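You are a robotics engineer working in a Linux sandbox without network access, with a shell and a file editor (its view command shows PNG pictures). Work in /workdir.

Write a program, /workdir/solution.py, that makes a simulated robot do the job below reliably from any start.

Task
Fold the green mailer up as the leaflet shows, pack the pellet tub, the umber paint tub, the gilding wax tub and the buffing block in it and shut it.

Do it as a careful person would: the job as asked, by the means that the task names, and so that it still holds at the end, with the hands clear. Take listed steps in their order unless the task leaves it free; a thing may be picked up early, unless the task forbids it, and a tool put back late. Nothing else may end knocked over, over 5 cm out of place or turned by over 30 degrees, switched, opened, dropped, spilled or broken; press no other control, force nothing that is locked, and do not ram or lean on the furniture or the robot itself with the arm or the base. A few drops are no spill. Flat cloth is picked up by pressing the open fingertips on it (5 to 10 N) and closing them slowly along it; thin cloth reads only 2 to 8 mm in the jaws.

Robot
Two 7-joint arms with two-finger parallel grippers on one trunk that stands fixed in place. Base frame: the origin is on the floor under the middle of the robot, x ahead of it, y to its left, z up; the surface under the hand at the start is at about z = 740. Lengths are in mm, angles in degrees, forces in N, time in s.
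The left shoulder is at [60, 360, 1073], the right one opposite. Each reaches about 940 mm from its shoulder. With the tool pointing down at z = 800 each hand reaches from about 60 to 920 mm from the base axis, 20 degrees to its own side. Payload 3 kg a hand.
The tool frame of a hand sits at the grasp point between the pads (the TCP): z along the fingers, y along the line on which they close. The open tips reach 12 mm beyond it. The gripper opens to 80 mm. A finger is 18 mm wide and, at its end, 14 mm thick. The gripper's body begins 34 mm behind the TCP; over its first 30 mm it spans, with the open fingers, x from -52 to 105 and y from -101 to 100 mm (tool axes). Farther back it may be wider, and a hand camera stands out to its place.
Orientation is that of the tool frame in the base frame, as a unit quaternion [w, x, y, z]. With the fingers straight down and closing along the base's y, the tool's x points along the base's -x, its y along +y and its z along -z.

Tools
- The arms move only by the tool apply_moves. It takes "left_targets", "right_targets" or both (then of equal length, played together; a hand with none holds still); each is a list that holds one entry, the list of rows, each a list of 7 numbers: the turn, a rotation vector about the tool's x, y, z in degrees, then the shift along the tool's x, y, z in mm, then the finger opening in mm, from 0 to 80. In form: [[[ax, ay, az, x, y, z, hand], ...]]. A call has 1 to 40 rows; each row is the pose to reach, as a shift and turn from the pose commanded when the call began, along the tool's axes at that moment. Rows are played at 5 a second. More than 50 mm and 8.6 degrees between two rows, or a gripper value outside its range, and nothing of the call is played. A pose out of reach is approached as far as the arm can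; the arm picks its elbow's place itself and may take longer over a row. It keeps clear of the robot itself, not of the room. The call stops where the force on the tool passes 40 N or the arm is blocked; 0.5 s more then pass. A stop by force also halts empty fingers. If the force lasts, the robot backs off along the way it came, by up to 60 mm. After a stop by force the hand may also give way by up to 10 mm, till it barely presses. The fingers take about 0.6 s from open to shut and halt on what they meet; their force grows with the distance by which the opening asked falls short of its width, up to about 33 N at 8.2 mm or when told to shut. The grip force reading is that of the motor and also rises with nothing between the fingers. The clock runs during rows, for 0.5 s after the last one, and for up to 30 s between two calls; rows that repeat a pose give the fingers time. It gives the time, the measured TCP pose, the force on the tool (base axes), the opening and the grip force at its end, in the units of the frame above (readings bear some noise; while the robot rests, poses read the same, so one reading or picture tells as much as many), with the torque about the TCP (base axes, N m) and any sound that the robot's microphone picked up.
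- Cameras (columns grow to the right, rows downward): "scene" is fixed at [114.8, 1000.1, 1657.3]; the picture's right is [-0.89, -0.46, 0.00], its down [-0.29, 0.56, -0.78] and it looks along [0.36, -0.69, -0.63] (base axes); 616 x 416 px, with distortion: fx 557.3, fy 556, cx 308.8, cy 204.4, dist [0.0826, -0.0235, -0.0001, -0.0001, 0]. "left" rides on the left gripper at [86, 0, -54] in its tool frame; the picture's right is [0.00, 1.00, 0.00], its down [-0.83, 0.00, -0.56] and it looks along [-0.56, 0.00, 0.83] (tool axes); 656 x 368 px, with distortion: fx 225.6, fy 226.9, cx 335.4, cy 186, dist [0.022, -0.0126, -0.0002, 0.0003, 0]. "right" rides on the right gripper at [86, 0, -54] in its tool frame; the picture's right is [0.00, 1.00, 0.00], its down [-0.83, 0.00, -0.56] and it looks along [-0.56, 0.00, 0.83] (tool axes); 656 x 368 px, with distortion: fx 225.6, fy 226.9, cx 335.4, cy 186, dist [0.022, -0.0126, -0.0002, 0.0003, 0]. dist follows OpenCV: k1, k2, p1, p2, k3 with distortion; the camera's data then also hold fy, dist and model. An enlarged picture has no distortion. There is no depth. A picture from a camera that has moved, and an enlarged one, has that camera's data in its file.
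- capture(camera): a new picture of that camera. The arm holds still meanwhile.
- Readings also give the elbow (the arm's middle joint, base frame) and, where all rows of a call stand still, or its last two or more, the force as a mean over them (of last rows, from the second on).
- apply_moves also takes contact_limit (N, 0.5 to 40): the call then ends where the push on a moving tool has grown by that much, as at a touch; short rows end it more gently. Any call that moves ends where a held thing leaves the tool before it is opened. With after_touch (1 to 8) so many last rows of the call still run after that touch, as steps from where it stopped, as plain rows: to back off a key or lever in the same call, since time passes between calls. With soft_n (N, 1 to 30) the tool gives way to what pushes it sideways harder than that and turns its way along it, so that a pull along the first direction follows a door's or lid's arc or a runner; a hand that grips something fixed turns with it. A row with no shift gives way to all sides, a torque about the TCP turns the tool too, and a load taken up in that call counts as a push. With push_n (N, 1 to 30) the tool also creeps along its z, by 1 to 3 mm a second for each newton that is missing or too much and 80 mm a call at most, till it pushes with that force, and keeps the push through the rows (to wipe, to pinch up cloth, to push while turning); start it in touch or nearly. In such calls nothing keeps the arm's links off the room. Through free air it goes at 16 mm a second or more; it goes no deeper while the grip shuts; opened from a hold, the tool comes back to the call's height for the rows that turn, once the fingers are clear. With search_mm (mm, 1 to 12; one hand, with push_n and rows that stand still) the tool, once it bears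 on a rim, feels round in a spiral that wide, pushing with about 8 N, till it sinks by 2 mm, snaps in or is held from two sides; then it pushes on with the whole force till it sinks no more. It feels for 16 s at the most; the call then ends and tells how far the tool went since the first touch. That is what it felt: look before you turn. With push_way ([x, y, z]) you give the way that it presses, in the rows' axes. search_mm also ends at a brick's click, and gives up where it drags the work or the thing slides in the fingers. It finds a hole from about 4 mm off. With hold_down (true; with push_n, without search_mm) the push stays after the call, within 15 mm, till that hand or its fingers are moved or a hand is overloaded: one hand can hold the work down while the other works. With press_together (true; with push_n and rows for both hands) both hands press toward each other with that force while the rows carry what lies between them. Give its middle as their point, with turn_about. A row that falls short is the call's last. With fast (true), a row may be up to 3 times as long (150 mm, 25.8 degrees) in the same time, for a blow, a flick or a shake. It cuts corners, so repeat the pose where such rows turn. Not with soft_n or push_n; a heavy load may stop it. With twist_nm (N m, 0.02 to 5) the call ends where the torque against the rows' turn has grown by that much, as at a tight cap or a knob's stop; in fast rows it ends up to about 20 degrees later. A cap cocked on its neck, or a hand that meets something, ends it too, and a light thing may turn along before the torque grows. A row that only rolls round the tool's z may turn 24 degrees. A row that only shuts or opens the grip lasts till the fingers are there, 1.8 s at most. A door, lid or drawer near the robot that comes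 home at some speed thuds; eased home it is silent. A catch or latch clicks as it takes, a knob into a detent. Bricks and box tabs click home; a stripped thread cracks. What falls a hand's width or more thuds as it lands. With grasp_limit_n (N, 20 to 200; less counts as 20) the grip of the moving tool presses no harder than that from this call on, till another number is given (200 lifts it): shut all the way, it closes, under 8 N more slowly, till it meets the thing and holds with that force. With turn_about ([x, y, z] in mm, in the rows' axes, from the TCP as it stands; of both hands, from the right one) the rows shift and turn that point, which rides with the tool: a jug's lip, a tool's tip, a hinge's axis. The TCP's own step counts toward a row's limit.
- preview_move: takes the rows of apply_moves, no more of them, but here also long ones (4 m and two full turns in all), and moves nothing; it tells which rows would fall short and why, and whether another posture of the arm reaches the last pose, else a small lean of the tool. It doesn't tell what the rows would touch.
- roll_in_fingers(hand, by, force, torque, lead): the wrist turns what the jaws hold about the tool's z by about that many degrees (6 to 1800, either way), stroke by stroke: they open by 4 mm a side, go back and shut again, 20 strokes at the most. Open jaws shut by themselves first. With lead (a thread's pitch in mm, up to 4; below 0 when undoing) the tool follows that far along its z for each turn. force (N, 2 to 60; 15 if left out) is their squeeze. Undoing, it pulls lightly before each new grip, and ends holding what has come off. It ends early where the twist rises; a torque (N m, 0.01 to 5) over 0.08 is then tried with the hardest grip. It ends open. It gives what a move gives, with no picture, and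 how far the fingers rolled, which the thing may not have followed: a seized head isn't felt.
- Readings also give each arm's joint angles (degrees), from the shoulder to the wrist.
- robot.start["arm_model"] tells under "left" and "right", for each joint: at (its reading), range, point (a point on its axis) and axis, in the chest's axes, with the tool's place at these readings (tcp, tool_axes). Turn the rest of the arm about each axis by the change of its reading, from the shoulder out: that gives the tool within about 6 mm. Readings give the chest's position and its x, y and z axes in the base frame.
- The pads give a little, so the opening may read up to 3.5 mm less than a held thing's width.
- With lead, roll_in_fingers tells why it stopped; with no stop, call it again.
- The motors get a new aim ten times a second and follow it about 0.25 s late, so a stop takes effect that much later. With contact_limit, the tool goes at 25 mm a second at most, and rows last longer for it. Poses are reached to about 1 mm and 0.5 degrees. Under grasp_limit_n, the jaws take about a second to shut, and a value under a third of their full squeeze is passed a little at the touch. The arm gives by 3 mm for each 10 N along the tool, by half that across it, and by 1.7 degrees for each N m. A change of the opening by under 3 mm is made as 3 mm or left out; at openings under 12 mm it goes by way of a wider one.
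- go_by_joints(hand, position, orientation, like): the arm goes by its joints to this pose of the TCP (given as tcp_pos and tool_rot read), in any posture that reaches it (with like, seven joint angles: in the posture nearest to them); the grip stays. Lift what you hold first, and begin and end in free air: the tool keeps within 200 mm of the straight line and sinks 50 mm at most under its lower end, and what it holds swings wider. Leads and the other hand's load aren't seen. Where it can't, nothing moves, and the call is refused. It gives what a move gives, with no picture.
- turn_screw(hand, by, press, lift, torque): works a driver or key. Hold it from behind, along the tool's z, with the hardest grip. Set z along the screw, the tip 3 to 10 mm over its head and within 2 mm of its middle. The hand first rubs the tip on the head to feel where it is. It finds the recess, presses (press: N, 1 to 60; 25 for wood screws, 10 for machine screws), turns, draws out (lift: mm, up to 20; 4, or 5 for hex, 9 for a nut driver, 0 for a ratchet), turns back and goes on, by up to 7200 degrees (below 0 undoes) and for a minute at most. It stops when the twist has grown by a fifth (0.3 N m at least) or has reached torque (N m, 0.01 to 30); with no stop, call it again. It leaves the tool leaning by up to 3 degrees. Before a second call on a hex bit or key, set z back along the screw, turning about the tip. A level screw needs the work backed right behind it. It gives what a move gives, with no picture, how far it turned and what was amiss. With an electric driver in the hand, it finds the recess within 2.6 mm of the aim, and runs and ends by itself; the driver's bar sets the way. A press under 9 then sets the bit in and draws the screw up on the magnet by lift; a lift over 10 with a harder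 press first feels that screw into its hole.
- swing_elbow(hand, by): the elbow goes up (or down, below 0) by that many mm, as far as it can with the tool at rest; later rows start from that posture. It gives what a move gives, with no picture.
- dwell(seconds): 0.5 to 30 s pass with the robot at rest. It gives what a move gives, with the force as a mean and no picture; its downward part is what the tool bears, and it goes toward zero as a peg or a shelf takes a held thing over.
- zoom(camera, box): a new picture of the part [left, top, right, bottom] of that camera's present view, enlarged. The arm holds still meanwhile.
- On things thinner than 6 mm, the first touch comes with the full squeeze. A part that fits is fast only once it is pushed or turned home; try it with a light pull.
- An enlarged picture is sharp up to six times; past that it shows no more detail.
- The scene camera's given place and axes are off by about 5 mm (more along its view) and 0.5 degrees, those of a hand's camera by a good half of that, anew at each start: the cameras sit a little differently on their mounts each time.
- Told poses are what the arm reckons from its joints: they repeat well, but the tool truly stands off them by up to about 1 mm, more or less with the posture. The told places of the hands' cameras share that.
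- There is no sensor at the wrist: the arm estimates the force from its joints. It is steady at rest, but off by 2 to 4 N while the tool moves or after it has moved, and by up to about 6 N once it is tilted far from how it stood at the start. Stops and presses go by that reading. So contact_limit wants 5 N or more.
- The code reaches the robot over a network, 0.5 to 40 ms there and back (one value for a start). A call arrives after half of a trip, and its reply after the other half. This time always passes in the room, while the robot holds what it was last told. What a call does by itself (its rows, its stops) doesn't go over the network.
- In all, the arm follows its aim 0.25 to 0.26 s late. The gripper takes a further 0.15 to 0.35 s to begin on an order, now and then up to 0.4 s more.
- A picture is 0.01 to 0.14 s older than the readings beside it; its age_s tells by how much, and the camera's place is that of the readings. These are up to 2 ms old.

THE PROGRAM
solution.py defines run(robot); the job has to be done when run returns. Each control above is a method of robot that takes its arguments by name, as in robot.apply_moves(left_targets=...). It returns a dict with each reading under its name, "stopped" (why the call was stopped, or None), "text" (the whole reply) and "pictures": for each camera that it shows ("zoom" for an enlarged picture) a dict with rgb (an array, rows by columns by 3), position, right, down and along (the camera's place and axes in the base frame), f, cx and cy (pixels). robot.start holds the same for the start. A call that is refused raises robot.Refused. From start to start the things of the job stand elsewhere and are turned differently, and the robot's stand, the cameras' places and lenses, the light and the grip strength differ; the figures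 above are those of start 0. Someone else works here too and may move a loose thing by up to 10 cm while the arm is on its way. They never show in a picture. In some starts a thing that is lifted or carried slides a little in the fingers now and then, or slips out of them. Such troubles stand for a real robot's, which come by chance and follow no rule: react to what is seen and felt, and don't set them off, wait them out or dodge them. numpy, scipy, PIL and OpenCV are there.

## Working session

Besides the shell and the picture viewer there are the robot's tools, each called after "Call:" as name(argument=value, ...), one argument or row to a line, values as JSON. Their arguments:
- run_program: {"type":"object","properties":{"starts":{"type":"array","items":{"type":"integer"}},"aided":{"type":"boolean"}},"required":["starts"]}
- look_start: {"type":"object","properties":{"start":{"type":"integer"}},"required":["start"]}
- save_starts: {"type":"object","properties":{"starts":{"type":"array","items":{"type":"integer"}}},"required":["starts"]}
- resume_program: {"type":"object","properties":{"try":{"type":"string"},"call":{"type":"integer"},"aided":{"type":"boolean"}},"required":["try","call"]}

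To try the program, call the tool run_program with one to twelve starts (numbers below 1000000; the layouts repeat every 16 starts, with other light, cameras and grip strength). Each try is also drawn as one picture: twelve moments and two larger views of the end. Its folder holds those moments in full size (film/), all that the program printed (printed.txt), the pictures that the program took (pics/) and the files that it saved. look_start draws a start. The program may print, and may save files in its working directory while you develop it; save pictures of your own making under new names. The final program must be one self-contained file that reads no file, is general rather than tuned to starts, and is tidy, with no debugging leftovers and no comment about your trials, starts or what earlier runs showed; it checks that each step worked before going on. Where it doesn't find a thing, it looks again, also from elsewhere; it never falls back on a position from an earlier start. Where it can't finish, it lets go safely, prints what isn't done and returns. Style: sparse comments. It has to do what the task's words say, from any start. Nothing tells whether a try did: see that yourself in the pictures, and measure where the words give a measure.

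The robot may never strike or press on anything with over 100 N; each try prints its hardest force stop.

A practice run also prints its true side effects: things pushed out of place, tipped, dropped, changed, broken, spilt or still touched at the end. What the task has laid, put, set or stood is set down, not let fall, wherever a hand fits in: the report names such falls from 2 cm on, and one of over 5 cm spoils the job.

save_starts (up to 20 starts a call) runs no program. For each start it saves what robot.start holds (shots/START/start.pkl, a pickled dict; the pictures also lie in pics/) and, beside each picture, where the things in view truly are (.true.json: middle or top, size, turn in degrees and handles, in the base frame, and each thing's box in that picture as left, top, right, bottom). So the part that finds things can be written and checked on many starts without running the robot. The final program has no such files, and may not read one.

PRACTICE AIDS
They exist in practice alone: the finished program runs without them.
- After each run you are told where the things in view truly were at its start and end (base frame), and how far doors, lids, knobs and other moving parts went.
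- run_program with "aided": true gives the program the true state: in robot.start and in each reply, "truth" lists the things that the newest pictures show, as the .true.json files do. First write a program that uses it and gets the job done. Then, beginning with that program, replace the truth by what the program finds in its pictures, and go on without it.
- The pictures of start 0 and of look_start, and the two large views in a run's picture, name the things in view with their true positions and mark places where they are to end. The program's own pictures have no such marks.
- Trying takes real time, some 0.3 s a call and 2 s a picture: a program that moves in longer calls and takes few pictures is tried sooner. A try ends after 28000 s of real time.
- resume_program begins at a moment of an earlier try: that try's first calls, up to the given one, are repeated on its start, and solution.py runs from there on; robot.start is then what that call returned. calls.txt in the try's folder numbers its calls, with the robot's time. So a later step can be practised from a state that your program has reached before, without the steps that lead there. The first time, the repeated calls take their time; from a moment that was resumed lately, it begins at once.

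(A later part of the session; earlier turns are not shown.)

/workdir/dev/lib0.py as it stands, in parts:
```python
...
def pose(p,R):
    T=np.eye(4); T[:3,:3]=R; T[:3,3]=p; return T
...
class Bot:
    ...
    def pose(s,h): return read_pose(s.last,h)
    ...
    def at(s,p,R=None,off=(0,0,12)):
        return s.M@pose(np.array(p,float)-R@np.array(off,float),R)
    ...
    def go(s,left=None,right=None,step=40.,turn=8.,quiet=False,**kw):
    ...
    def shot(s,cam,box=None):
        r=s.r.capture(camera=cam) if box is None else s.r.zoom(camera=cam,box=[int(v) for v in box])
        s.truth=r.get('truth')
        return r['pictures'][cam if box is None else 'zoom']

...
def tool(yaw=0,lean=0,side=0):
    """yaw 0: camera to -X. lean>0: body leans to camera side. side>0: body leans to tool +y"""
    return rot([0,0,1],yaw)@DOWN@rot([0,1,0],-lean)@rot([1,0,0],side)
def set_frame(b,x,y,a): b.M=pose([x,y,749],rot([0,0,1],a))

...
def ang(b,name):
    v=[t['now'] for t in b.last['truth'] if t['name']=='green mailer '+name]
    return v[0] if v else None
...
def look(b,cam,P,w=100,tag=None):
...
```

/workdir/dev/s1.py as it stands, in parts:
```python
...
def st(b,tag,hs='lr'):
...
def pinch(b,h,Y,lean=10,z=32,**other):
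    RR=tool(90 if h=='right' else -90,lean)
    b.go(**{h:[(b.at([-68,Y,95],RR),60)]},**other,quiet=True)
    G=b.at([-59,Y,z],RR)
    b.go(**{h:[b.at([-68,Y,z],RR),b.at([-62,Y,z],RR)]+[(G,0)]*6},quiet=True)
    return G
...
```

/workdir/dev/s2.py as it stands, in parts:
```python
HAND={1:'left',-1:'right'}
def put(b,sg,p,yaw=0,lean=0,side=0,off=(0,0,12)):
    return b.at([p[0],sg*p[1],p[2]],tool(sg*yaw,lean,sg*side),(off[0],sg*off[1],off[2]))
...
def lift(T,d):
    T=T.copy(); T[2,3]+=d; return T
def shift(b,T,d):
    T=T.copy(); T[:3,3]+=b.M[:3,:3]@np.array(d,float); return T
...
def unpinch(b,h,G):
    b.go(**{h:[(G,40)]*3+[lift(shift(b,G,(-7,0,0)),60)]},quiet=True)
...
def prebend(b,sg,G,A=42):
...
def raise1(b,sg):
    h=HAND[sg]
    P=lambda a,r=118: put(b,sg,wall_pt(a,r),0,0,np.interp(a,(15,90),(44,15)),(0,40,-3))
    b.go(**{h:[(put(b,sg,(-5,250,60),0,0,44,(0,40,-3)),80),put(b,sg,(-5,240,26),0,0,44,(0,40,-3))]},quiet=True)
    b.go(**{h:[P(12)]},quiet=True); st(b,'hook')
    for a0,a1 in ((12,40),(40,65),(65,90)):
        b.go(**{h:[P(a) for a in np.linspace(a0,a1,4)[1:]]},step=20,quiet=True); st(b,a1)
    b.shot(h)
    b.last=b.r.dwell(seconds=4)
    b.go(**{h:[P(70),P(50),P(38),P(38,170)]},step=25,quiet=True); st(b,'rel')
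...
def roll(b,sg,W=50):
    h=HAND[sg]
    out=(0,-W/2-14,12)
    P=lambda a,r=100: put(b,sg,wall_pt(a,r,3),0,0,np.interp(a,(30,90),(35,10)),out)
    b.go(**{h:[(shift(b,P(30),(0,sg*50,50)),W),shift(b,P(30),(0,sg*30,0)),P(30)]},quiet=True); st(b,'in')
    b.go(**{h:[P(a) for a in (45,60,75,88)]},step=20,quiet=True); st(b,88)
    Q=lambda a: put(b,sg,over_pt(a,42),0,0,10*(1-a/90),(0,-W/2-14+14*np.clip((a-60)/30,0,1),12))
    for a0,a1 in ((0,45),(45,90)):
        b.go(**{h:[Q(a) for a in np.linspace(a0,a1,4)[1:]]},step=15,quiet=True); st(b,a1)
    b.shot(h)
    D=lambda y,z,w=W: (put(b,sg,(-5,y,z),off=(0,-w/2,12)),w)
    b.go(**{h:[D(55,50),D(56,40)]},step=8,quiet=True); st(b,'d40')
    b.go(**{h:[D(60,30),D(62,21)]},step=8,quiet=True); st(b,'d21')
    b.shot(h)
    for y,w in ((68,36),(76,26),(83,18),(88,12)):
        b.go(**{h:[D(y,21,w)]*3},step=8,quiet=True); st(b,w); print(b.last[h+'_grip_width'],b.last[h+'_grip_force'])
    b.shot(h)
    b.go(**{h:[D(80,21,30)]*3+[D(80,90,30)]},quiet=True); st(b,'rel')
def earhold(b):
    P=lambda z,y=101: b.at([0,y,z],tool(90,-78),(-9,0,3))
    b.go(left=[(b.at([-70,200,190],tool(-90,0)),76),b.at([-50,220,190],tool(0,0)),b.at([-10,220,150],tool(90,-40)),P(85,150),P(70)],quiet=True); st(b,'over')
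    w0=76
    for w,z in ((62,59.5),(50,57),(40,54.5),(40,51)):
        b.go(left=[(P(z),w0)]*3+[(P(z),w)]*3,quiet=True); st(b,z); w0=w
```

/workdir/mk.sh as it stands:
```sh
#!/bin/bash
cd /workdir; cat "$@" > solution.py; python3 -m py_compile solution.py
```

Call:
resume_program(
  try="runs/036_start9",
  call=104,
  aided=true,
)

```text
start 9: the program ran to its end; ended at 245 s after 7 calls; force stops 0; side effects: kit box left front ear is still touched; kit box left back ear is still touched; picture: runs/037_start9/film.png
truly, at the start (base frame, mm): green mailer middle [548.0, 164.0, 750.0], turned -89.0 degrees; pellet tub middle [699.0, 447.0, 764.0], turned -168.0 degrees; green mailer inside top [552.0, 164.0, 752.0], turned -89.0 degrees; umber paint tub middle [690.0, -82.0, 762.0], turned 137.0 degrees; gilding wax tub middle [480.0, -99.0, 760.0], turned 167.0 degrees; buffing block middle [696.0, -161.0, 760.0], turned -86.0 degrees; green mailer left outer wall middle [545.0, 291.0, 750.0], turned to 0.0 degrees (shut 90.0, open 0.0); green mailer left front ear middle [458.0, 283.0, 750.0], turned to -0.0 degrees (shut 90.0, open 0.0); green mailer left wall top middle [544.0, 324.0, 750.0], turned to -0.0 degrees (shut 90.0, open 0.0); green mailer left inner wall middle [543.0, 355.0, 750.0], turned to -0.0 degrees (shut 90.0, open 0.0); green mailer front wall middle [460.0, 162.0, 750.0], turned to 0.0 degrees (shut 90.0, open 0.0); green mailer left back ear middle [632.0, 287.0, 750.0], turned to 0.0 degrees (shut 90.0, open 0.0); green mailer right inner wall middle [552.0, -28.0, 750.0], turned to -0.0 degrees (shut 90.0, open 0.0); green mailer back wall middle [636.0, 166.0, 750.0], turned to -0.0 degrees (shut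 90.0, open 0.0); packing board middle [639.0, 166.0, 744.0], turned -89.0 degrees; green mailer right wall top middle [551.0, 4.0, 750.0], turned to -0.0 degrees (shut 90.0, open 0.0)
truly, at the end (base frame, mm): green mailer middle [494.0, 159.0, 750.0], turned -89.0 degrees; pellet tub middle [699.0, 447.0, 764.0], turned -168.0 degrees; green mailer inside top [498.0, 159.0, 752.0], turned -89.0 degrees; umber paint tub middle [691.0, -82.0, 762.0], turned 137.0 degrees; gilding wax tub middle [404.0, -77.0, 757.0], turned 58.0 degrees; buffing block middle [696.0, -161.0, 760.0], turned -86.0 degrees; green mailer left front ear middle [459.0, 258.0, 778.0], turned to 78.4 degrees (shut 90.0, open 0.0); green mailer left back ear middle [527.0, 261.0, 779.0], turned to 76.4 degrees (shut 90.0, open 0.0); green mailer left outer wall middle [491.0, 287.0, 751.0], turned to 0.4 degrees (shut 90.0, open 0.0); green mailer left lid wing middle [554.0, 269.0, 867.0], turned to 1.2 degrees (shut 90.0, open 0.0); green mailer left wall top middle [491.0, 319.0, 751.0], turned to -0.0 degrees (shut 90.0, open 0.0); green mailer left inner wall middle [490.0, 351.0, 751.0], turned to -0.0 degrees (shut 90.0, open 0.0); green mailer front wall middle [436.0, 158.0, 779.0], turned to 91.3 degrees (shut 90.0, open 0.0); green mailer back wall middle [554.0, 160.0, 780.0], turned to 88.0 degrees (shut 90.0, open 0.0); green mailer right lid wing middle [559.0, 52.0, 867.0], turned to 0.5 degrees (shut 90.0, open 0.0); green mailer lid middle [557.0, 161.0, 866.0], turned to 0.1 degrees (shut 90.0, open 0.0)
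truly, parts that move: green mailer left outer wall turns from 90 (shut) to 0 (open) degrees: 0 at the start, 0 to 0.5 on the way, 0.4 at the end; green mailer left front ear turns from 90 (shut) to 0 (open) degrees: -0 at the start, -0 to 81.3 on the way, 78.4 at the end; green mailer left wall top turns from 90 (shut) to 0 (open) degrees: -0 at the start, -0 to -0 on the way, -0 at the end; green mailer left inner wall turns from 90 (shut) to 0 (open) degrees: -0 at the start, -0 to -0 on the way, -0 at the end; green mailer front wall turns from 90 (shut) to 0 (open) degrees: 0 at the start, 0 to 91.3 on the way, 91.3 at the end; green mailer left back ear turns from 90 (shut) to 0 (open) degrees: 0 at the start, 0 to 78.5 on the way, 76.4 at the end; green mailer right inner wall turns from 90 (shut) to 0 (open) degrees: -0 at the start, -0 to 110 on the way, 101.8 at the end; green mailer back wall turns from 90 (shut) to 0 (open) degrees: -0 at the start, -0 to 88 on the way, 88 at the end
# 7 M[-1  1  1]y0t0 LBE=76 LFE=78 LLW=1 RBE=90 RFE=90 RIW=110 ROW=90 RWT=69 l[-3 92 62]F[ 2  0 14] r[ -5 -94  24]F[-2 -5  7] 123/178
9.9 12.1
# 0 M[-1  1  1]y0t0 LBE=77 LFE=79 LLW=1 RBE=90 RFE=90 RIW=108 ROW=90 RWT=72 l[-3 92 62]F[ 2  0 14] r[ -5 -94  24]F[-1 -5  6] 123/177
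9.2 29.0
# dn M[-1  1  1]y0t0 LBE=77 LFE=79 LLW=1 RBE=90 RFE=90 RIW=108 ROW=90 RWT=72 l[-3 92 62]F[ 2  0 14] r[ -5 -94  24]F[-2 -7 11] 123/178
9.2 29.1
# open M[-1  1  1]y0t0 FW=91 LBE=76 LFE=79 LLW=1 RBE=90 RFE=90 RIW=102 ROW=90 RWT=77 l[-3 92 62]F[ 2  0 14] r[ -6 -92  22]F[ 0 -1  0] 121/175
# up M[-1  1  2]y0t0 LBE=76 LFE=78 LLW=1 RBE=90 RFE=90 RIW=102 ROW=90 RWT=77 l[-3 92 62]F[ 2 -1 14] r[ -6 -91  81]F[0 0 0] 112/191
```

```bash
cd /workdir && tail -3 runs/037_start9/calls.txt; cat > dev/e5.py <<'E'

def run(robot):
    b=Bot(robot); set_frame(b,494,159,1)
    sg=-1; h='right'
    P=lambda z: put(b,sg,(-5,94.5,z),off=(0,-7,12))
    b.go(right=[(P(75),0)]*4,quiet=True); st(b,'top')
    for z in (61,58,55):
        b.go(right=[P(z)]*4,quiet=True); st(b,z)
    b.go(right=[P(80)],quiet=True); st(b,'up')
    b.go(left=lift(b.pose('left'),25),right=put(b,-1,(-10,10,130),0,-10),quiet=True); st(b,'free'); look(b,'right',(0,-90,20),220)
E
./mk.sh dev/lib0.py dev/s1.py dev/s2.py dev/e5.py
```

```text
109 243.8 s apply_moves
110 245.1 s apply_moves
111 245.1 s capture
```

Call:
resume_program(
  try="runs/037_start9",
  call=109,
  aided=true,
)

```text
start 9: the program ran to its end; ended at 251 s after 7 calls; force stops 0; side effects: kit box left dust is still touched; picture: runs/038_start9/film.png
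truly, at the start (base frame, mm): green mailer middle [548.0, 164.0, 750.0], turned -89.0 degrees; pellet tub middle [699.0, 447.0, 764.0], turned -168.0 degrees; green mailer inside top [552.0, 164.0, 752.0], turned -89.0 degrees; umber paint tub middle [690.0, -82.0, 762.0], turned 137.0 degrees; gilding wax tub middle [480.0, -99.0, 760.0], turned 167.0 degrees; buffing block middle [696.0, -161.0, 760.0], turned -86.0 degrees; green mailer left outer wall middle [545.0, 291.0, 750.0], turned to 0.0 degrees (shut 90.0, open 0.0); green mailer left front ear middle [458.0, 283.0, 750.0], turned to -0.0 degrees (shut 90.0, open 0.0); green mailer left wall top middle [544.0, 324.0, 750.0], turned to -0.0 degrees (shut 90.0, open 0.0); green mailer left inner wall middle [543.0, 355.0, 750.0], turned to -0.0 degrees (shut 90.0, open 0.0); green mailer front wall middle [460.0, 162.0, 750.0], turned to 0.0 degrees (shut 90.0, open 0.0); green mailer left back ear middle [632.0, 287.0, 750.0], turned to 0.0 degrees (shut 90.0, open 0.0); green mailer right inner wall middle [552.0, -28.0, 750.0], turned to -0.0 degrees (shut 90.0, open 0.0); green mailer back wall middle [636.0, 166.0, 750.0], turned to -0.0 degrees (shut 90.0, open 0.0); packing board middle [639.0, 166.0, 744.0], turned -89.0 degrees; green mailer right wall top middle [551.0, 4.0, 750.0], turned to -0.0 degrees (shut 90.0, open 0.0)
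truly, at the end (base frame, mm): green mailer middle [494.0, 159.0, 751.0], turned -89.0 degrees; pellet tub middle [699.0, 447.0, 764.0], turned -168.0 degrees; green mailer inside top [498.0, 159.0, 752.0], turned -89.0 degrees; umber paint tub middle [691.0, -82.0, 762.0], turned 137.0 degrees; gilding wax tub middle [404.0, -77.0, 757.0], turned 58.0 degrees; buffing block middle [697.0, -161.0, 760.0], turned -86.0 degrees; green mailer left front ear middle [459.0, 258.0, 778.0], turned to 77.8 degrees (shut 90.0, open 0.0); green mailer left back ear middle [526.0, 261.0, 779.0], turned to 75.7 degrees (shut 90.0, open 0.0); green mailer left lid wing middle [554.0, 268.0, 867.0], turned to 1.2 degrees (shut 90.0, open 0.0); green mailer lid middle [556.0, 160.0, 866.0], turned to 0.1 degrees (shut 90.0, open 0.0); green mailer left outer wall middle [491.0, 286.0, 751.0], turned to 0.4 degrees (shut 90.0, open 0.0); green mailer left wall top middle [491.0, 319.0, 751.0], turned to -0.0 degrees (shut 90.0, open 0.0); green mailer right wall top middle [496.0, 63.0, 809.0], turned to 81.6 degrees (shut 90.0, open 0.0); green mailer left inner wall middle [490.0, 350.0, 751.0], turned to -0.0 degrees (shut 90.0, open 0.0); green mailer right lid wing middle [559.0, 52.0, 867.0], turned to 0.5 degrees (shut 90.0, open 0.0); green mailer front wall middle [435.0, 157.0, 779.0], turned to 90.7 degrees (shut 90.0, open 0.0)
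truly, parts that move: green mailer left outer wall turns from 90 (shut) to 0 (open) degrees: 0 at the start, 0 to 0.5 on the way, 0.4 at the end; green mailer left front ear turns from 90 (shut) to 0 (open) degrees: -0 at the start, -0 to 78.8 on the way, 77.8 at the end; green mailer left wall top turns from 90 (shut) to 0 (open) degrees: -0 at the start, -0 to -0 on the way, -0 at the end; green mailer left inner wall turns from 90 (shut) to 0 (open) degrees: -0 at the start, -0 to -0 on the way, -0 at the end; green mailer front wall turns from 90 (shut) to 0 (open) degrees: 0 at the start, 0 to 91.3 on the way, 90.7 at the end; green mailer left back ear turns from 90 (shut) to 0 (open) degrees: 0 at the start, 0 to 76.8 on the way, 75.7 at the end; green mailer right inner wall turns from 90 (shut) to 0 (open) degrees: -0 at the start, -0 to 110 on the way, 97.6 at the end; green mailer back wall turns from 90 (shut) to 0 (open) degrees: -0 at the start, -0 to 88.3 on the way, 88.3 at the end
# top M[0 0 1]y0t0 LBE=76 LFE=78 LLW=1 RBE=90 RFE=90 RIW=102 ROW=90 RWT=78 l[-2 91 62]F[ 2  0 14] r[  -5 -102   75]F[1 0 2] 121/198
  >> heard: click, click
# 61 M[0 0 1]y0t0 LBE=76 LFE=78 LLW=1 RBE=90 RFE=90 RIW=98 ROW=90 RWT=82 l[-2 91 62]F[ 2  0 14] r[  -5 -101   62]F[-1  0  1] 122/194
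# 58 M[0 0 1]y0t0 LBE=76 LFE=78 LLW=1 RBE=90 RFE=90 RIW=98 ROW=90 RWT=82 l[-2 91 62]F[ 2  0 14] r[  -5 -101   61]F[-4 -1  6] 123/194
# 55 M[0 0 1]y0t0 LBE=76 LFE=78 LLW=1 RBE=90 RFE=90 RIW=98 ROW=90 RWT=82 l[-2 91 62]F[ 2  0 14] r[  -3 -101   60]F[-2  0 10] 123/195
# up M[0 0 1]y0t0 LBE=76 LFE=78 LLW=1 RBE=90 RFE=90 RIW=98 ROW=90 RWT=82 l[-2 91 62]F[ 2  0 14] r[  -5 -102   80]F[ 0  0 -1] 123/201
# free M[0 0 2]y0t0 BW=88 FW=91 LBE=76 LFE=78 LLW=1 RWT=82 l[-2 91 84]F[ 0  0 -1] r[ -9 -11 130]F[ 1 -1  1] 34/134
```

```bash
cd /workdir
python3 - <<'E'
s=open('dev/s2.py').read()
a=s.index("    b.shot(h)\n    D=lambda"); e=s.index("def earhold")
s=s[:a]+'''    D=lambda y,z,w=W: (put(b,sg,(-5,y,z),off=(0,-w/2,12)),w)
    b.go(**{h:[D(55,50),D(56,40),D(60,30),D(62,21)]},step=8,quiet=True); st(b,'d21')
    b.go(**{h:[D(70,21,34)]*2+[D(80,21,22)]*2+[D(88,21,12)]*2+[D(94.5,21,0)]*5},step=8,quiet=True); st(b,'sq'); print(b.last[h+'_grip_width'],b.last[h+'_grip_force'])
    b.go(**{h:[D(82,21,25)]*4},quiet=True)
    b.go(**{h:[D(82,72,25)]},quiet=True); st(b,'rel')
    P=lambda z: put(b,sg,(-5,94.5,z),off=(0,-7,12))
    b.go(**{h:[(P(72),0)]*3+[P(63),P(60),P(57),P(57)]},quiet=True); st(b,'click'); print([k for k in b.last if not k.startswith(('left','right'))])
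    b.go(**{h:[P(90)]},quiet=True)
'''+s[e:]
open('dev/s2.py','w').write(s)
E
tail -2 runs/038_start9/calls.txt; cat > dev/e5.py <<'E'

def run(robot):
    b=Bot(robot); set_frame(b,494,159,1)
    b.go(left=[shift(b,b.pose('left'),(0,70,0)),b.at([-10,220,150],tool(90,-40)),b.at([-30,200,170],tool(0,-10))],right=put(b,-1,(-50,40,130),-30,0),quiet=True); b.shot('left')
    G=pinch(b,'right',-60,lean=22,z=34); st(b,'pinch')
    prebend(b,1,G)
    raise1(b,1)
    roll(b,1)
    unpinch(b,'right',G)
    b.go(right=put(b,-1,(-60,250,170),0,-15),left=put(b,1,(-70,0,190),0,-15),quiet=True); b.shot('left'); st(b,'end')
E
./mk.sh dev/lib0.py dev/s1.py dev/s2.py dev/e5.py
```

```text
115 251.2 s apply_moves
116 251.3 s zoom
```

Call:
resume_program(
  try="runs/038_start9",
  call=116,
  aided=true,
)

```text
start 9: the program ran to its end; ended at 312 s after 34 calls; force stops 0; side effects: none; picture: runs/039_start9/film.png
truly, at the start (base frame, mm): green mailer middle [548.0, 164.0, 750.0], turned -89.0 degrees; pellet tub middle [699.0, 447.0, 764.0], turned -168.0 degrees; green mailer inside top [552.0, 164.0, 752.0], turned -89.0 degrees; umber paint tub middle [690.0, -82.0, 762.0], turned 137.0 degrees; gilding wax tub middle [480.0, -99.0, 760.0], turned 167.0 degrees; buffing block middle [696.0, -161.0, 760.0], turned -86.0 degrees; green mailer left outer wall middle [545.0, 291.0, 750.0], turned to 0.0 degrees (shut 90.0, open 0.0); green mailer left front ear middle [458.0, 283.0, 750.0], turned to -0.0 degrees (shut 90.0, open 0.0); green mailer left wall top middle [544.0, 324.0, 750.0], turned to -0.0 degrees (shut 90.0, open 0.0); green mailer left inner wall middle [543.0, 355.0, 750.0], turned to -0.0 degrees (shut 90.0, open 0.0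); green mailer front wall middle [460.0, 162.0, 750.0], turned to 0.0 degrees (shut 90.0, open 0.0); green mailer left back ear middle [632.0, 287.0, 750.0], turned to 0.0 degrees (shut 90.0, open 0.0); green mailer right inner wall middle [552.0, -28.0, 750.0], turned to -0.0 degrees (shut 90.0, open 0.0); green mailer back wall middle [636.0, 166.0, 750.0], turned to -0.0 degrees (shut 90.0, open 0.0); packing board middle [639.0, 166.0, 744.0], turned -89.0 degrees; green mailer right wall top middle [551.0, 4.0, 750.0], turned to -0.0 degrees (shut 90.0, open 0.0)
truly, at the end (base frame, mm): green mailer middle [494.0, 158.0, 750.0], turned -89.0 degrees; pellet tub middle [700.0, 447.0, 764.0], turned -168.0 degrees; green mailer inside top [498.0, 158.0, 752.0], turned -89.0 degrees; umber paint tub middle [691.0, -82.0, 762.0], turned 137.0 degrees; gilding wax tub middle [404.0, -77.0, 757.0], turned 57.0 degrees; buffing block middle [697.0, -161.0, 760.0], turned -86.0 degrees; green mailer tuck flap middle [562.0, 159.0, 949.0], turned to 0.0 degrees (shut 90.0, open 0.0); green mailer lid middle [558.0, 159.0, 866.0], turned to 0.1 degrees (shut 90.0, open 0.0); green mailer front wall middle [435.0, 157.0, 779.0], turned to 89.7 degrees (shut 90.0, open 0.0); green mailer left wall top middle [492.0, 253.0, 810.0], turned to 69.5 degrees (shut 90.0, open 0.0); green mailer right wall top middle [496.0, 63.0, 809.0], turned to 81.6 degrees (shut 90.0, open 0.0); green mailer left lid wing middle [556.0, 268.0, 867.0], turned to 1.2 degrees (shut 90.0, open 0.0); green mailer right lid wing middle [560.0, 51.0, 867.0], turned to 0.5 degrees (shut 90.0, open 0.0); green mailer right front ear middle [463.0, 63.0, 778.0], turned to 89.5 degrees (shut 90.0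, open 0.0); green mailer left inner wall middle [492.0, 249.0, 782.0], turned to 108.9 degrees (shut 90.0, open 0.0); green mailer right inner wall middle [496.0, 67.0, 781.0], turned to 97.6 degrees (shut 90.0, open 0.0)
truly, parts that move: green mailer left outer wall turns from 90 (shut) to 0 (open) degrees: 0 at the start, -0.2 to 90.4 on the way, 89.8 at the end; green mailer left front ear turns from 90 (shut) to 0 (open) degrees: -0 at the start, -0 to 90 on the way, 89.6 at the end; green mailer left wall top turns from 90 (shut) to 0 (open) degrees: -0 at the start, -0 to 99.3 on the way, 69.5 at the end; green mailer left inner wall turns from 90 (shut) to 0 (open) degrees: -0 at the start, -0 to 109 on the way, 108.9 at the end; green mailer front wall turns from 90 (shut) to 0 (open) degrees: 0 at the start, 0 to 90.7 on the way, 89.7 at the end; green mailer left back ear turns from 90 (shut) to 0 (open) degrees: 0 at the start, 0 to 90 on the way, 89.6 at the end; green mailer right inner wall turns from 90 (shut) to 0 (open) degrees: -0 at the start, -0 to 101.8 on the way, 97.6 at the end; green mailer back wall turns from 90 (shut) to 0 (open) degrees: -0 at the start, -0 to 88.3 on the way, 87.8 at the end

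# 42 M[ 0 24 67]y0t40 FW=90 LBE=81 LFE=85 LOW=38 LWT=2 RFE=90 RIW=98 ROW=90 RWT=82 l[ -4 190   6]F[-1  2 16] r[-59  -1 130]F[-1 -4  3] 70/53
# off M[ 0 11 49]y0t28 FW=90 LLW=1 LOW=27 LWT=1 RBE=90 RFE=90 RIW=98 ROW=90 RWT=82 l[ -6 244  44]F[ 0  0 -1] r[-59 -25 106]F[ 0 -1  1] 131/155
# down M[ 0 -1  3]y0t1 BW=88 FW=90 LOW=18 LWT=1 RBE=90 RFE=90 RIW=98 ROW=90 RWT=82 l[ -6 245  44]F[ 0  0 -1] r[-59 -61  35]F[-2  0  7] 204/259
# hook M[1 0 2]y0t0 FW=90 LBE=78 LFE=82 LOW=18 LWT=1 RFE=90 RIW=98 ROW=90 RWT=82 l[ -5 174  41]F[2 0 1] r[-59 -60  34]F[0 2 4] 179/236
# 40 M[ 1 -1  2]y0t0 FW=89 LFE=84 LIW=6 LLW=1 LOW=33 LWT=7 RFE=90 RIW=98 ROW=90 RWT=82 l[ -5 147  86]F[ 1  0 -1] r[-59 -60  34]F[-2  2  5] 144/188
# 65 M[ 1 -1  2]y0t0 FW=89 LFE=87 LIW=6 LLW=1 LOW=59 LWT=7 RFE=90 RIW=98 ROW=90 RWT=82 l[ -5 106 110]F[ 1  3 -2] r[-59 -60  34]F[-1  3  4] 88/131
# 90 M[ 1 -1  2]y0t0 FW=89 LIW=6 LLW=1 LWT=7 RBE=90 RFE=90 RIW=98 ROW=90 RWT=82 l[ -5  57 115]F[2 2 1] r[-59 -60  34]F[-1  3  5] 23/69
# rel M[1 0 2]y0t0 FW=90 LIW=1 LLW=1 LOW=46 LWT=1 RBE=90 RFE=90 RIW=98 ROW=90 RWT=82 l[ -6 191 115]F[ 2 -2  0] r[-59 -60  34]F[-1  2  5] 191/228
# in M[1 0 2]y0t0 FW=90 LFE=86 LIW=1 LOW=46 LWT=1 RBE=90 RFE=90 RIW=98 ROW=90 RWT=82 l[ -6 217  26]F[1 1 1] r[-59 -60  34]F[0 3 4] 204/266
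# 88 M[1 0 2]y0t0 FW=90 LFE=89 LIW=3 LLW=1 LOW=85 LWT=4 RFE=90 RIW=98 ROW=90 RWT=82 l[ -6 143  93]F[ 0  2 -1] r[-59 -60  34]F[0 2 4] 100/147
# 45 M[ 1 -1  2]y0t0 FW=90 LFE=90 LIW=13 LLW=1 LOW=90 LWT=33 RFE=90 RIW=98 ROW=90 RWT=82 l[ -5 108  86]F[1 6 2] r[-59 -60  34]F[ 0 -1  4] 58/105
# 90 M[ 1 -2  1]y0t0 FW=90 LBE=90 LFE=90 LIW=10 LOW=90 LWT=80 RFE=90 RIW=98 ROW=90 RWT=82 l[-6 78 62]F[0 3 3] r[-59 -60  34]F[-1 -1  5] 24/77
# d21 M[ 1 -1  1]y0t0 FW=90 LBE=90 LFE=90 LIW=43 LOW=90 LWT=99 RFE=90 RIW=98 ROW=90 RWT=82 l[-5 86 21]F[-1 -1  4] r[-59 -60  34]F[0 1 3] 31/91
# sq M[0 0 1]y0t0 FW=90 LBE=90 LFE=90 LIW=109 LOW=90 LWT=71 RFE=90 RIW=98 ROW=90 RWT=82 l[-5 95 22]F[0 1 6] r[-59 -60  34]F[-1  0  2] 38/99
9.2 29.6
# rel M[0 0 2]y0t0 FW=90 LBE=90 LFE=90 LIW=109 LOW=90 LWT=70 RFE=90 RIW=98 ROW=90 RWT=82 l[-5 94 72]F[ 0 -1 -2] r[-59 -60  34]F[0 0 4] 36/88
# click M[0 0 1]y0t0 FW=90 LBE=90 LFE=90 LIW=109 LOW=90 LWT=70 RFE=90 RIW=98 ROW=90 RWT=82 l[ -5 101  61]F[-3  2 14] r[-59 -60  34]F[-1  1  5] 45/97
['stopped', 'text', 'time_s', 'chest position', 'chest axes', 'truth', 'pictures']
# end M[ 0 -1  1]y0t0 FW=90 LFE=90 LIW=109 LLW=1 LWT=70 RFE=90 RWT=82 l[-70   0 191]F[ 3  0 -2] r[ -61 -252  166]F[-1  0  3] 42/115
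```

```bash
cd /workdir
cat > dev/e5.py <<'E'

def run(robot):
    b=Bot(robot); set_frame(b,494,158,1)
    sg=1; h='left'; b.grip[h]=50
    D=lambda y,z,w: (put(b,sg,(-5,y,z),off=(0,-w/2,12)),w)
    b.go(**{h:[D(70,21,34)]*2+[D(80,21,22)]*2+[D(90.5,21,8.5)]*5},step=8,quiet=True); st(b,'sq'); print(b.last[h+'_grip_width'],b.last[h+'_grip_force'])
    for z in (18,15,12,10):
        b.go(**{h:[D(90.5,z,8.5)]*2},quiet=True); st(b,z); print(b.last[h+'_grip_width'],b.last[h+'_grip_force'])
    b.go(**{h:[D(82,14,25)]*4},quiet=True)
    b.go(**{h:[D(82,90,25)]},quiet=True); st(b,'rel')
    unpinch(b,'right',b.pose('right'))
    b.go(right=put(b,-1,(-60,250,170),0,-15),left=put(b,1,(-70,0,190),0,-15),quiet=True); b.shot('left'); st(b,'end')
E
./mk.sh dev/lib0.py dev/s1.py dev/s2.py dev/e5.py
```

```text
(no output)
```

Call:
resume_program(
  try="runs/039_start9",
  call=142,
  aided=true,
)

```text
start 9: the program ran to its end; ended at 311 s after 10 calls; force stops 0; side effects: none; picture: runs/040_start9/film.png
truly, at the start (base frame, mm): green mailer middle [548.0, 164.0, 750.0], turned -89.0 degrees; pellet tub middle [699.0, 447.0, 764.0], turned -168.0 degrees; green mailer inside top [552.0, 164.0, 752.0], turned -89.0 degrees; umber paint tub middle [690.0, -82.0, 762.0], turned 137.0 degrees; gilding wax tub middle [480.0, -99.0, 760.0], turned 167.0 degrees; buffing block middle [696.0, -161.0, 760.0], turned -86.0 degrees; green mailer left outer wall middle [545.0, 291.0, 750.0], turned to 0.0 degrees (shut 90.0, open 0.0); green mailer left front ear middle [458.0, 283.0, 750.0], turned to -0.0 degrees (shut 90.0, open 0.0); green mailer left wall top middle [544.0, 324.0, 750.0], turned to -0.0 degrees (shut 90.0, open 0.0); green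 mailer left inner wall middle [543.0, 355.0, 750.0], turned to -0.0 degrees (shut 90.0, open 0.0); green mailer front wall middle [460.0, 162.0, 750.0], turned to 0.0 degrees (shut 90.0, open 0.0); green mailer left back ear middle [632.0, 287.0, 750.0], turned to 0.0 degrees (shut 90.0, open 0.0); green mailer right inner wall middle [552.0, -28.0, 750.0], turned to -0.0 degrees (shut 90.0, open 0.0); green mailer back wall middle [636.0, 166.0, 750.0], turned to -0.0 degrees (shut 90.0, open 0.0); packing board middle [639.0, 166.0, 744.0], turned -89.0 degrees; green mailer right wall top middle [551.0, 4.0, 750.0], turned to -0.0 degrees (shut 90.0, open 0.0)
truly, at the end (base frame, mm): green mailer middle [494.0, 158.0, 750.0], turned -89.0 degrees; pellet tub middle [700.0, 447.0, 764.0], turned -168.0 degrees; green mailer inside top [498.0, 158.0, 752.0], turned -89.0 degrees; umber paint tub middle [691.0, -82.0, 762.0], turned 137.0 degrees; gilding wax tub middle [404.0, -77.0, 757.0], turned 57.0 degrees; buffing block middle [697.0, -161.0, 760.0], turned -86.0 degrees; green mailer tuck flap middle [561.0, 160.0, 949.0], turned to 0.0 degrees (shut 90.0, open 0.0); green mailer lid middle [558.0, 159.0, 866.0], turned to 0.1 degrees (shut 90.0, open 0.0); green mailer front wall middle [435.0, 157.0, 779.0], turned to 89.7 degrees (shut 90.0, open 0.0); green mailer right wall top middle [496.0, 63.0, 809.0], turned to 81.6 degrees (shut 90.0, open 0.0); green mailer left wall top middle [493.0, 253.0, 810.0], turned to 69.5 degrees (shut 90.0, open 0.0); green mailer right lid wing middle [559.0, 51.0, 867.0], turned to 0.5 degrees (shut 90.0, open 0.0); green mailer left lid wing middle [556.0, 268.0, 867.0], turned to 1.2 degrees (shut 90.0, open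 0.0); green mailer left inner wall middle [493.0, 250.0, 782.0], turned to 109.2 degrees (shut 90.0, open 0.0); green mailer right inner wall middle [496.0, 67.0, 781.0], turned to 97.6 degrees (shut 90.0, open 0.0); green mailer right outer wall middle [496.0, 60.0, 780.0], turned to 89.6 degrees (shut 90.0, open 0.0)
truly, parts that move: green mailer left outer wall turns from 90 (shut) to 0 (open) degrees: 0 at the start, -0.2 to 90.4 on the way, 89.9 at the end; green mailer left front ear turns from 90 (shut) to 0 (open) degrees: -0 at the start, -0 to 90 on the way, 89.6 at the end; green mailer left wall top turns from 90 (shut) to 0 (open) degrees: -0 at the start, -0 to 99.3 on the way, 69.5 at the end; green mailer left inner wall turns from 90 (shut) to 0 (open) degrees: -0 at the start, -0 to 109.5 on the way, 109.2 at the end; green mailer front wall turns from 90 (shut) to 0 (open) degrees: 0 at the start, 0 to 90.7 on the way, 89.7 at the end; green mailer left back ear turns from 90 (shut) to 0 (open) degrees: 0 at the start, 0 to 90 on the way, 89.6 at the end; green mailer right inner wall turns from 90 (shut) to 0 (open) degrees: -0 at the start, -0 to 97.6 on the way, 97.6 at the end; green mailer back wall turns from 90 (shut) to 0 (open) degrees: -0 at the start, -0 to 88.3 on the way, 87.8 at the end
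# sq M[0 1 1]y0t0 FW=90 LBE=90 LFE=90 LIW=95 LOW=90 LWT=75 RFE=90 RIW=98 ROW=90 RWT=82 l[-6 93 22]F[-1 -4  4] r[-59 -58  34]F[1 3 2] 35/96
15.8 18.9
# 18 M[0 1 1]y0t0 FW=90 LBE=90 LFE=90 LIW=109 LOW=90 LWT=69 RFE=90 RIW=98 ROW=90 RWT=82 l[-5 96 20]F[0 2 7] r[-59 -58  34]F[0 2 2] 37/97
10.3 5.2
# 15 M[0 1 1]y0t0 FW=90 LBE=90 LFE=90 LIW=110 LOW=90 LWT=69 RFE=90 RIW=98 ROW=90 RWT=82 l[-5 96 17]F[0 3 7] r[-59 -58  34]F[0 1 2] 38/97
10.3 4.2
# 12 M[0 1 1]y0t0 FW=90 LBE=90 LFE=90 LIW=109 LOW=90 LWT=69 RFE=90 RIW=98 ROW=90 RWT=82 l[-5 96 17]F[-2  3 13] r[-59 -58  34]F[1 2 2] 37/96
10.3 4.5
# 10 M[0 1 1]y0t0 FW=90 LBE=90 LFE=90 LIW=109 LOW=90 LWT=69 RFE=90 RIW=98 ROW=90 RWT=82 l[-5 96 17]F[-3  3 18] r[-59 -58  34]F[1 2 1] 38/97
10.3 4.7
# rel M[0 0 1]y0t0 FW=90 LFE=90 LIW=109 LLW=1 LOW=90 LWT=70 RFE=90 RIW=98 ROW=90 RWT=82 l[-6 95 89]F[ 0  0 -1] r[-59 -59  34]F[1 1 2] 35/84
# end M[0 0 1]y0t0 FW=90 LFE=90 LIW=109 LLW=1 LWT=70 RFE=90 RWT=82 l[-71   0 189]F[ 2  0 -2] r[ -59 -250  168]F[1 0 1] 38/113
```

```bash
cd /workdir
cat > dev/e5.py <<'E'

def run(robot):
    b=Bot(robot); set_frame(b,494,158,1)
    sg=1; h='left'; b.grip[h]=50
    def S(t): st(b,t,'l'); print(b.last[h+'_grip_width'],b.last[h+'_grip_force'],ang(b,'left wall top'),ang(b,'left inner wall'))
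    D=lambda y,z,w: (put(b,sg,(-5,y,z),off=(0,-w/2,12)),w)
    C=lambda z,w: (put(b,sg,(-2,95,z)),w)
    b.go(**{h:[D(70,19,34)]*2+[D(80,19,22)]*2+[C(19,0)]*6},step=8,quiet=True); S('sq')
    for z,w in ((15,0),(11,0),(11,5),(11,9),(11,20)):
        b.go(**{h:[C(z,w)]*3},quiet=True); S((z,w))
    b.go(**{h:[C(90,20)]},quiet=True); S('rel')
    unpinch(b,'right',b.pose('right'))
    b.go(right=put(b,-1,(-60,250,170),0,-15),left=put(b,1,(-70,0,190),0,-15),quiet=True); b.shot('left'); st(b,'end')
E
./mk.sh dev/lib0.py dev/s1.py dev/s2.py dev/e5.py
```

```text
(no output)
```

Call:
resume_program(
  try="runs/039_start9",
  call=142,
  aided=true,
)

```text
start 9: the program ran to its end; ended at 313 s after 10 calls; force stops 0; side effects: none; picture: runs/041_start9/film.png
truly, at the start (base frame, mm): green mailer middle [548.0, 164.0, 750.0], turned -89.0 degrees; pellet tub middle [699.0, 447.0, 764.0], turned -168.0 degrees; green mailer inside top [552.0, 164.0, 752.0], turned -89.0 degrees; umber paint tub middle [690.0, -82.0, 762.0], turned 137.0 degrees; gilding wax tub middle [480.0, -99.0, 760.0], turned 167.0 degrees; buffing block middle [696.0, -161.0, 760.0], turned -86.0 degrees; green mailer left outer wall middle [545.0, 291.0, 750.0], turned to 0.0 degrees (shut 90.0, open 0.0); green mailer left front ear middle [458.0, 283.0, 750.0], turned to -0.0 degrees (shut 90.0, open 0.0); green mailer left wall top middle [544.0, 324.0, 750.0], turned to -0.0 degrees (shut 90.0, open 0.0); green mailer left inner wall middle [543.0, 355.0, 750.0], turned to -0.0 degrees (shut 90.0, open 0.0); green mailer front wall middle [460.0, 162.0, 750.0], turned to 0.0 degrees (shut 90.0, open 0.0); green mailer left back ear middle [632.0, 287.0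, 750.0], turned to 0.0 degrees (shut 90.0, open 0.0); green mailer right inner wall middle [552.0, -28.0, 750.0], turned to -0.0 degrees (shut 90.0, open 0.0); green mailer back wall middle [636.0, 166.0, 750.0], turned to -0.0 degrees (shut 90.0, open 0.0); packing board middle [639.0, 166.0, 744.0], turned -89.0 degrees; green mailer right wall top middle [551.0, 4.0, 750.0], turned to -0.0 degrees (shut 90.0, open 0.0)
truly, at the end (base frame, mm): green mailer middle [494.0, 158.0, 750.0], turned -89.0 degrees; pellet tub middle [700.0, 447.0, 764.0], turned -168.0 degrees; green mailer inside top [498.0, 158.0, 752.0], turned -89.0 degrees; umber paint tub middle [691.0, -82.0, 762.0], turned 137.0 degrees; gilding wax tub middle [404.0, -77.0, 757.0], turned 57.0 degrees; buffing block middle [697.0, -161.0, 760.0], turned -86.0 degrees; green mailer tuck flap middle [562.0, 159.0, 949.0], turned to 0.0 degrees (shut 90.0, open 0.0); green mailer lid middle [558.0, 159.0, 866.0], turned to 0.1 degrees (shut 90.0, open 0.0); green mailer front wall middle [435.0, 157.0, 779.0], turned to 89.5 degrees (shut 90.0, open 0.0); green mailer right wall top middle [496.0, 63.0, 809.0], turned to 81.6 degrees (shut 90.0, open 0.0); green mailer left wall top middle [493.0, 253.0, 809.0], turned to 76.0 degrees (shut 90.0, open 0.0); green mailer right lid wing middle [560.0, 51.0, 867.0], turned to 0.5 degrees (shut 90.0, open 0.0); green mailer left lid wing middle [556.0, 268.0, 867.0], turned to 1.2 degrees (shut 90.0, open 0.0); green mailer right inner wall middle [496.0, 67.0, 781.0], turned to 97.6 degrees (shut 90.0, open 0.0); green mailer left inner wall middle [493.0, 250.0, 782.0], turned to 103.1 degrees (shut 90.0, open 0.0); green mailer right outer wall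 middle [496.0, 60.0, 780.0], turned to 89.6 degrees (shut 90.0, open 0.0)
truly, parts that move: green mailer left outer wall turns from 90 (shut) to 0 (open) degrees: 0 at the start, 0 to 90.4 on the way, 89.7 at the end; green mailer left front ear turns from 90 (shut) to 0 (open) degrees: -0 at the start, -0 to 89.9 on the way, 89.5 at the end; green mailer left wall top turns from 90 (shut) to 0 (open) degrees: -0 at the start, -0 to 99.3 on the way, 76 at the end; green mailer left inner wall turns from 90 (shut) to 0 (open) degrees: -0 at the start, -0 to 108.5 on the way, 103.1 at the end; green mailer front wall turns from 90 (shut) to 0 (open) degrees: 0 at the start, 0 to 89.6 on the way, 89.5 at the end; green mailer left back ear turns from 90 (shut) to 0 (open) degrees: 0 at the start, 0 to 89.9 on the way, 89.5 at the end; green mailer right inner wall turns from 90 (shut) to 0 (open) degrees: -0 at the start, -0 to 97.6 on the way, 97.6 at the end; green mailer back wall turns from 90 (shut) to 0 (open) degrees: -0 at the start, -0 to 87.6 on the way, 87.3 at the end
# sq M[2 0 1]y-1t0 BW=87 FW=89 LBE=90 LFE=90 LIW=108 LLW=1 LOW=90 LWT=72 RBE=90 RIW=98 ROW=90 RWT=82 l[-3 96 21]F[-2  2  4] 37/97
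9.2 28.6 71.6 108.5
# (15, 0) M[2 0 1]y-1t0 BW=87 FW=89 LBE=90 LFE=90 LIW=108 LLW=1 LOW=90 LWT=72 RBE=90 RIW=98 ROW=90 RWT=82 l[-3 96 21]F[-4  1 16] 37/97
9.2 29.6 72.2 107.9
# (11, 0) M[2 0 1]y-1t0 BW=87 FW=89 LBE=90 LFE=90 LIW=106 LLW=1 LOW=90 LWT=74 RBE=90 RIW=98 ROW=90 RWT=82 l[-3 96 20]F[-8  1 26] 37/96
9.2 28.4 73.7 106.5
SHORT left 9.4 0.4
# (11, 5) M[1 0 2]y0t0 BW=87 FW=89 LBE=90 LFE=90 LIW=106 LLW=1 LOW=90 LWT=74 RBE=90 RIW=98 ROW=90 RWT=82 l[-3 96 20]F[ 1  0 -2] 37/98
9.4 15.1 74.2 106.0
SHORT left 9.5 0.4
# (11, 9) M[1 0 2]y0t0 BW=87 FW=89 LBE=90 LFE=90 LIW=106 LLW=1 LOW=90 LWT=74 RBE=90 RIW=98 ROW=90 RWT=82 l[-4 96 20]F[0 0 0] 37/97
9.2 29.0 74.1 106.1
SHORT left 9.5 0.4
# (11, 20) M[1 0 1]y0t0 BW=87 FW=89 LBE=90 LFE=90 LIW=104 LLW=1 LOW=90 LWT=76 RBE=90 RIW=98 ROW=90 RWT=82 l[-4 96 20]F[0 0 0] 36/96
20.4 0.0 75.5 103.6
# rel M[1 0 2]y0t0 FW=90 LBE=90 LFE=90 LIW=103 LLW=1 LOW=90 LWT=76 RBE=90 RIW=98 ROW=90 RWT=82 l[-3 95 89]F[ 1 -1 -1] 36/85
20.4 0.1 75.8 103.3
# end M[0 0 1]y0t0 FW=90 LFE=90 LIW=103 LLW=1 LOW=90 LWT=76 RIW=98 ROW=90 RWT=82 l[-71   0 189]F[ 1  2 -1] r[ -59 -250  168]F[1 0 1] 38/112
```

```bash
cd /workdir
cat > dev/s3.py <<'E'

def wing_pose(b,sg,phi,r=38,z=130):
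    c,s=np.cos(np.radians(phi)),np.sin(np.radians(phi)); k=11.5
    t=np.clip(phi/90,0,1)
    return put(b,sg,(61-r*s+k*c,87+r*c+k*s,z),-45*(1-t),15,0,(0,-47,12))
def grab_tuck(b,h,Y,lean=20,z=201):
    RR=tool(90 if h=='right' else -90,lean)
    G=b.at([64,Y,z],RR)
    b.go(**{h:[(lift(G,55),60),G]+[(G,0)]*6},quiet=True); st(b,'tuck')
    return G
def wing(b,sg,top=160):
    h=HAND[sg]; P=lambda a: wing_pose(b,sg,a)
    S=shift(b,P(-12),(0,sg*40,0))
    b.go(**{h:[(shift(b,S,(-90,sg*20,30)),80),shift(b,S,(0,0,30)),S,P(-12)]},quiet=True)
    a0=-12
    for A in (45,90,125,145,top):
        b.go(**{h:[P(a) for a in np.linspace(a0,A,4)[1:]]},step=15,quiet=True); st(b,A); a0=A
    b.last=b.r.dwell(seconds=6)
    b.go(**{h:[P(135),P(105),P(75),shift(b,P(75),(-20,sg*50,20))]},step=25,quiet=True); st(b,'rel')
E
cat > dev/e5.py <<'E'

def run(robot):
    b=Bot(robot); set_frame(b,494,158,1)
    sg=1; h='left'
    C=lambda z,w: (put(b,sg,(-2,95,z)),w)
    b.go(left=[C(22,20),C(17,20),C(14,20),C(11,20),C(11,20)],quiet=True); st(b,'click')
    b.go(left=[C(90,20),put(b,1,(-60,200,150))],quiet=True)
    unpinch(b,'right',b.pose('right'))
    b.go(right=put(b,-1,(-60,60,260),-90,20),quiet=True); b.shot('left'); b.shot('scene')
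    G=grab_tuck(b,'right',-50)
    wing(b,1)
E
./mk.sh dev/lib0.py dev/s1.py dev/s2.py dev/s3.py dev/e5.py
```

```text
(no output)
```

Call:
resume_program(
  try="runs/041_start9",
  call=149,
  aided=true,
)

```text
start 9: the program ran to its end; ended at 336 s after 15 calls; force stops 0; side effects: kit box flap is still touched; picture: runs/042_start9/film.png
truly, at the start (base frame, mm): green mailer middle [548.0, 164.0, 750.0], turned -89.0 degrees; pellet tub middle [699.0, 447.0, 764.0], turned -168.0 degrees; green mailer inside top [552.0, 164.0, 752.0], turned -89.0 degrees; umber paint tub middle [690.0, -82.0, 762.0], turned 137.0 degrees; gilding wax tub middle [480.0, -99.0, 760.0], turned 167.0 degrees; buffing block middle [696.0, -161.0, 760.0], turned -86.0 degrees; green mailer left outer wall middle [545.0, 291.0, 750.0], turned to 0.0 degrees (shut 90.0, open 0.0); green mailer left front ear middle [458.0, 283.0, 750.0], turned to -0.0 degrees (shut 90.0, open 0.0); green mailer left wall top middle [544.0, 324.0, 750.0], turned to -0.0 degrees (shut 90.0, open 0.0); green mailer left inner wall middle [543.0, 355.0, 750.0], turned to -0.0 degrees (shut 90.0, open 0.0); green mailer front wall middle [460.0, 162.0, 750.0], turned to 0.0 degrees (shut 90.0, open 0.0); green mailer left back ear middle [632.0, 287.0, 750.0], turned to 0.0 degrees (shut 90.0, open 0.0); green mailer right inner wall middle [552.0, -28.0, 750.0], turned to -0.0 degrees (shut 90.0, open 0.0); green mailer back wall middle [636.0, 166.0, 750.0], turned to -0.0 degrees (shut 90.0, open 0.0); packing board middle [639.0, 166.0, 744.0], turned -89.0 degrees; green mailer right wall top middle [551.0, 4.0, 750.0], turned to -0.0 degrees (shut 90.0,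 open 0.0)
truly, at the end (base frame, mm): green mailer middle [500.0, 158.0, 751.0], turned -89.0 degrees; pellet tub middle [700.0, 447.0, 764.0], turned -168.0 degrees; green mailer inside top [503.0, 158.0, 752.0], turned -89.0 degrees; gilding wax tub middle [404.0, -77.0, 757.0], turned 57.0 degrees; buffing block middle [697.0, -161.0, 760.0], turned -86.0 degrees; green mailer tuck flap middle [559.0, 159.0, 949.0], turned to -0.3 degrees (shut 90.0, open 0.0); green mailer right lid wing middle [560.0, 51.0, 867.0], turned to 0.5 degrees (shut 90.0, open 0.0); green mailer lid middle [559.0, 159.0, 866.0], turned to 0.1 degrees (shut 90.0, open 0.0); green mailer left lid wing middle [536.0, 245.0, 867.0], turned to 92.4 degrees (shut 90.0, open 0.0); green mailer left wall top middle [498.0, 254.0, 809.0], turned to 82.6 degrees (shut 90.0, open 0.0); green mailer right wall top middle [501.0, 63.0, 809.0], turned to 81.6 degrees (shut 90.0, open 0.0); green mailer left outer wall middle [498.0, 257.0, 780.0], turned to 89.6 degrees (shut 90.0, open 0.0); green mailer left inner wall middle [498.0, 250.0, 781.0], turned to 96.6 degrees (shut 90.0, open 0.0); green mailer left front ear middle [465.0, 253.0, 778.0], turned to 89.5 degrees (shut 90.0, open 0.0); green mailer right back ear middle [534.0, 64.0, 778.0], turned to 89.5 degrees (shut 90.0, open 0.0); green mailer back wall middle [559.0, 159.0, 780.0], turned to 89.9 degrees (shut 90.0, open 0.0)
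truly, parts that move: green mailer left outer wall turns from 90 (shut) to 0 (open) degrees: 0 at the start, 0 to 90.4 on the way, 89.6 at the end; green mailer left front ear turns from 90 (shut) to 0 (open) degrees: -0 at the start, -0 to 89.9 on the way, 89.5 at the end; green mailer left wall top turns from 90 (shut) to 0 (open) degrees: -0 at the start, -0 to 99.3 on the way, 82.6 at the end; green mailer left inner wall turns from 90 (shut) to 0 (open) degrees: -0 at the start, -0 to 108.5 on the way, 96.6 at the end; green mailer front wall turns from 90 (shut) to 0 (open) degrees: 0 at the start, 0 to 89.8 on the way, 89.8 at the end; green mailer left back ear turns from 90 (shut) to 0 (open) degrees: 0 at the start, 0 to 89.9 on the way, 89.5 at the end; green mailer right inner wall turns from 90 (shut) to 0 (open) degrees: -0 at the start, -0 to 97.6 on the way, 97.6 at the end; green mailer back wall turns from 90 (shut) to 0 (open) degrees: -0 at the start, -0 to 89.9 on the way, 89.9 at the end
  >> heard: click, click
# click M[1 0 1]y0t0 BW=89 FW=90 LBE=90 LFE=90 LIW=97 LLW=1 LOW=90 LWT=83 RBE=90 RIW=98 ROW=90 RWT=82 l[-2 94 15]F[-5 -1 13] r[-59 -59  34]F[1 1 4] 38/95
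# tuck M[4 1 1]y0t0 BW=89 LFE=90 LIW=97 LLW=1 LOW=90 LWT=83 RBE=90 RIW=98 RWT=82 l[-60 199 150]F[ 1  0 -1] r[ 65 -51 198]F[-1  0  1] 147/198
# 45 M[ 4 -1  2]y1t0 BW=90 LBE=90 LFE=90 LIW=97 LLW=51 LOW=90 LWT=83 RBE=90 RWT=82 l[ 60 165 130]F[1 1 2] r[ 64 -51 198]F[-1 -2  0] 112/162
# 90 M[ 4 -1  2]y1t0 BW=90 LBE=90 LFE=90 LIW=97 LLW=91 LOW=90 LWT=83 RBE=90 RWT=82 l[ 24 146 131]F[2 3 3] r[ 65 -51 198]F[-1 -2 -1] 88/139
# 125 M[ 3 -1  2]y0t1 BW=90 FW=90 LBE=90 LFE=90 LIW=97 LLW=125 LOW=90 LWT=83 RWT=82 l[ 23 122 130]F[-1  3  2] r[ 64 -51 198]F[ 0 -2  1] 70/118
# 145 M[ 3 -1  2]y0t1 BW=90 FW=90 LBE=90 LFE=90 LIW=97 LLW=144 LOW=90 LWT=83 RWT=82 l[ 30 109 130]F[-3  3  2] r[ 65 -51 198]F[ 0 -2  2] 57/103
# 160 M[ 4 -1  2]y0t1 BW=90 FW=90 LBE=90 LFE=90 LIW=97 LLW=158 LOW=90 LWT=83 RWT=82 l[ 38 102 130]F[-3  3  1] r[ 65 -51 198]F[ 0 -2  2] 48/94
# rel M[5 0 2]y0t0 BW=90 LBE=90 LFE=90 LIW=97 LLW=92 LOW=90 LWT=83 RBE=90 RWT=82 l[ 13 204 150]F[ 0 -1  2] r[ 65 -50 198]F[1 1 2] 143/204
```

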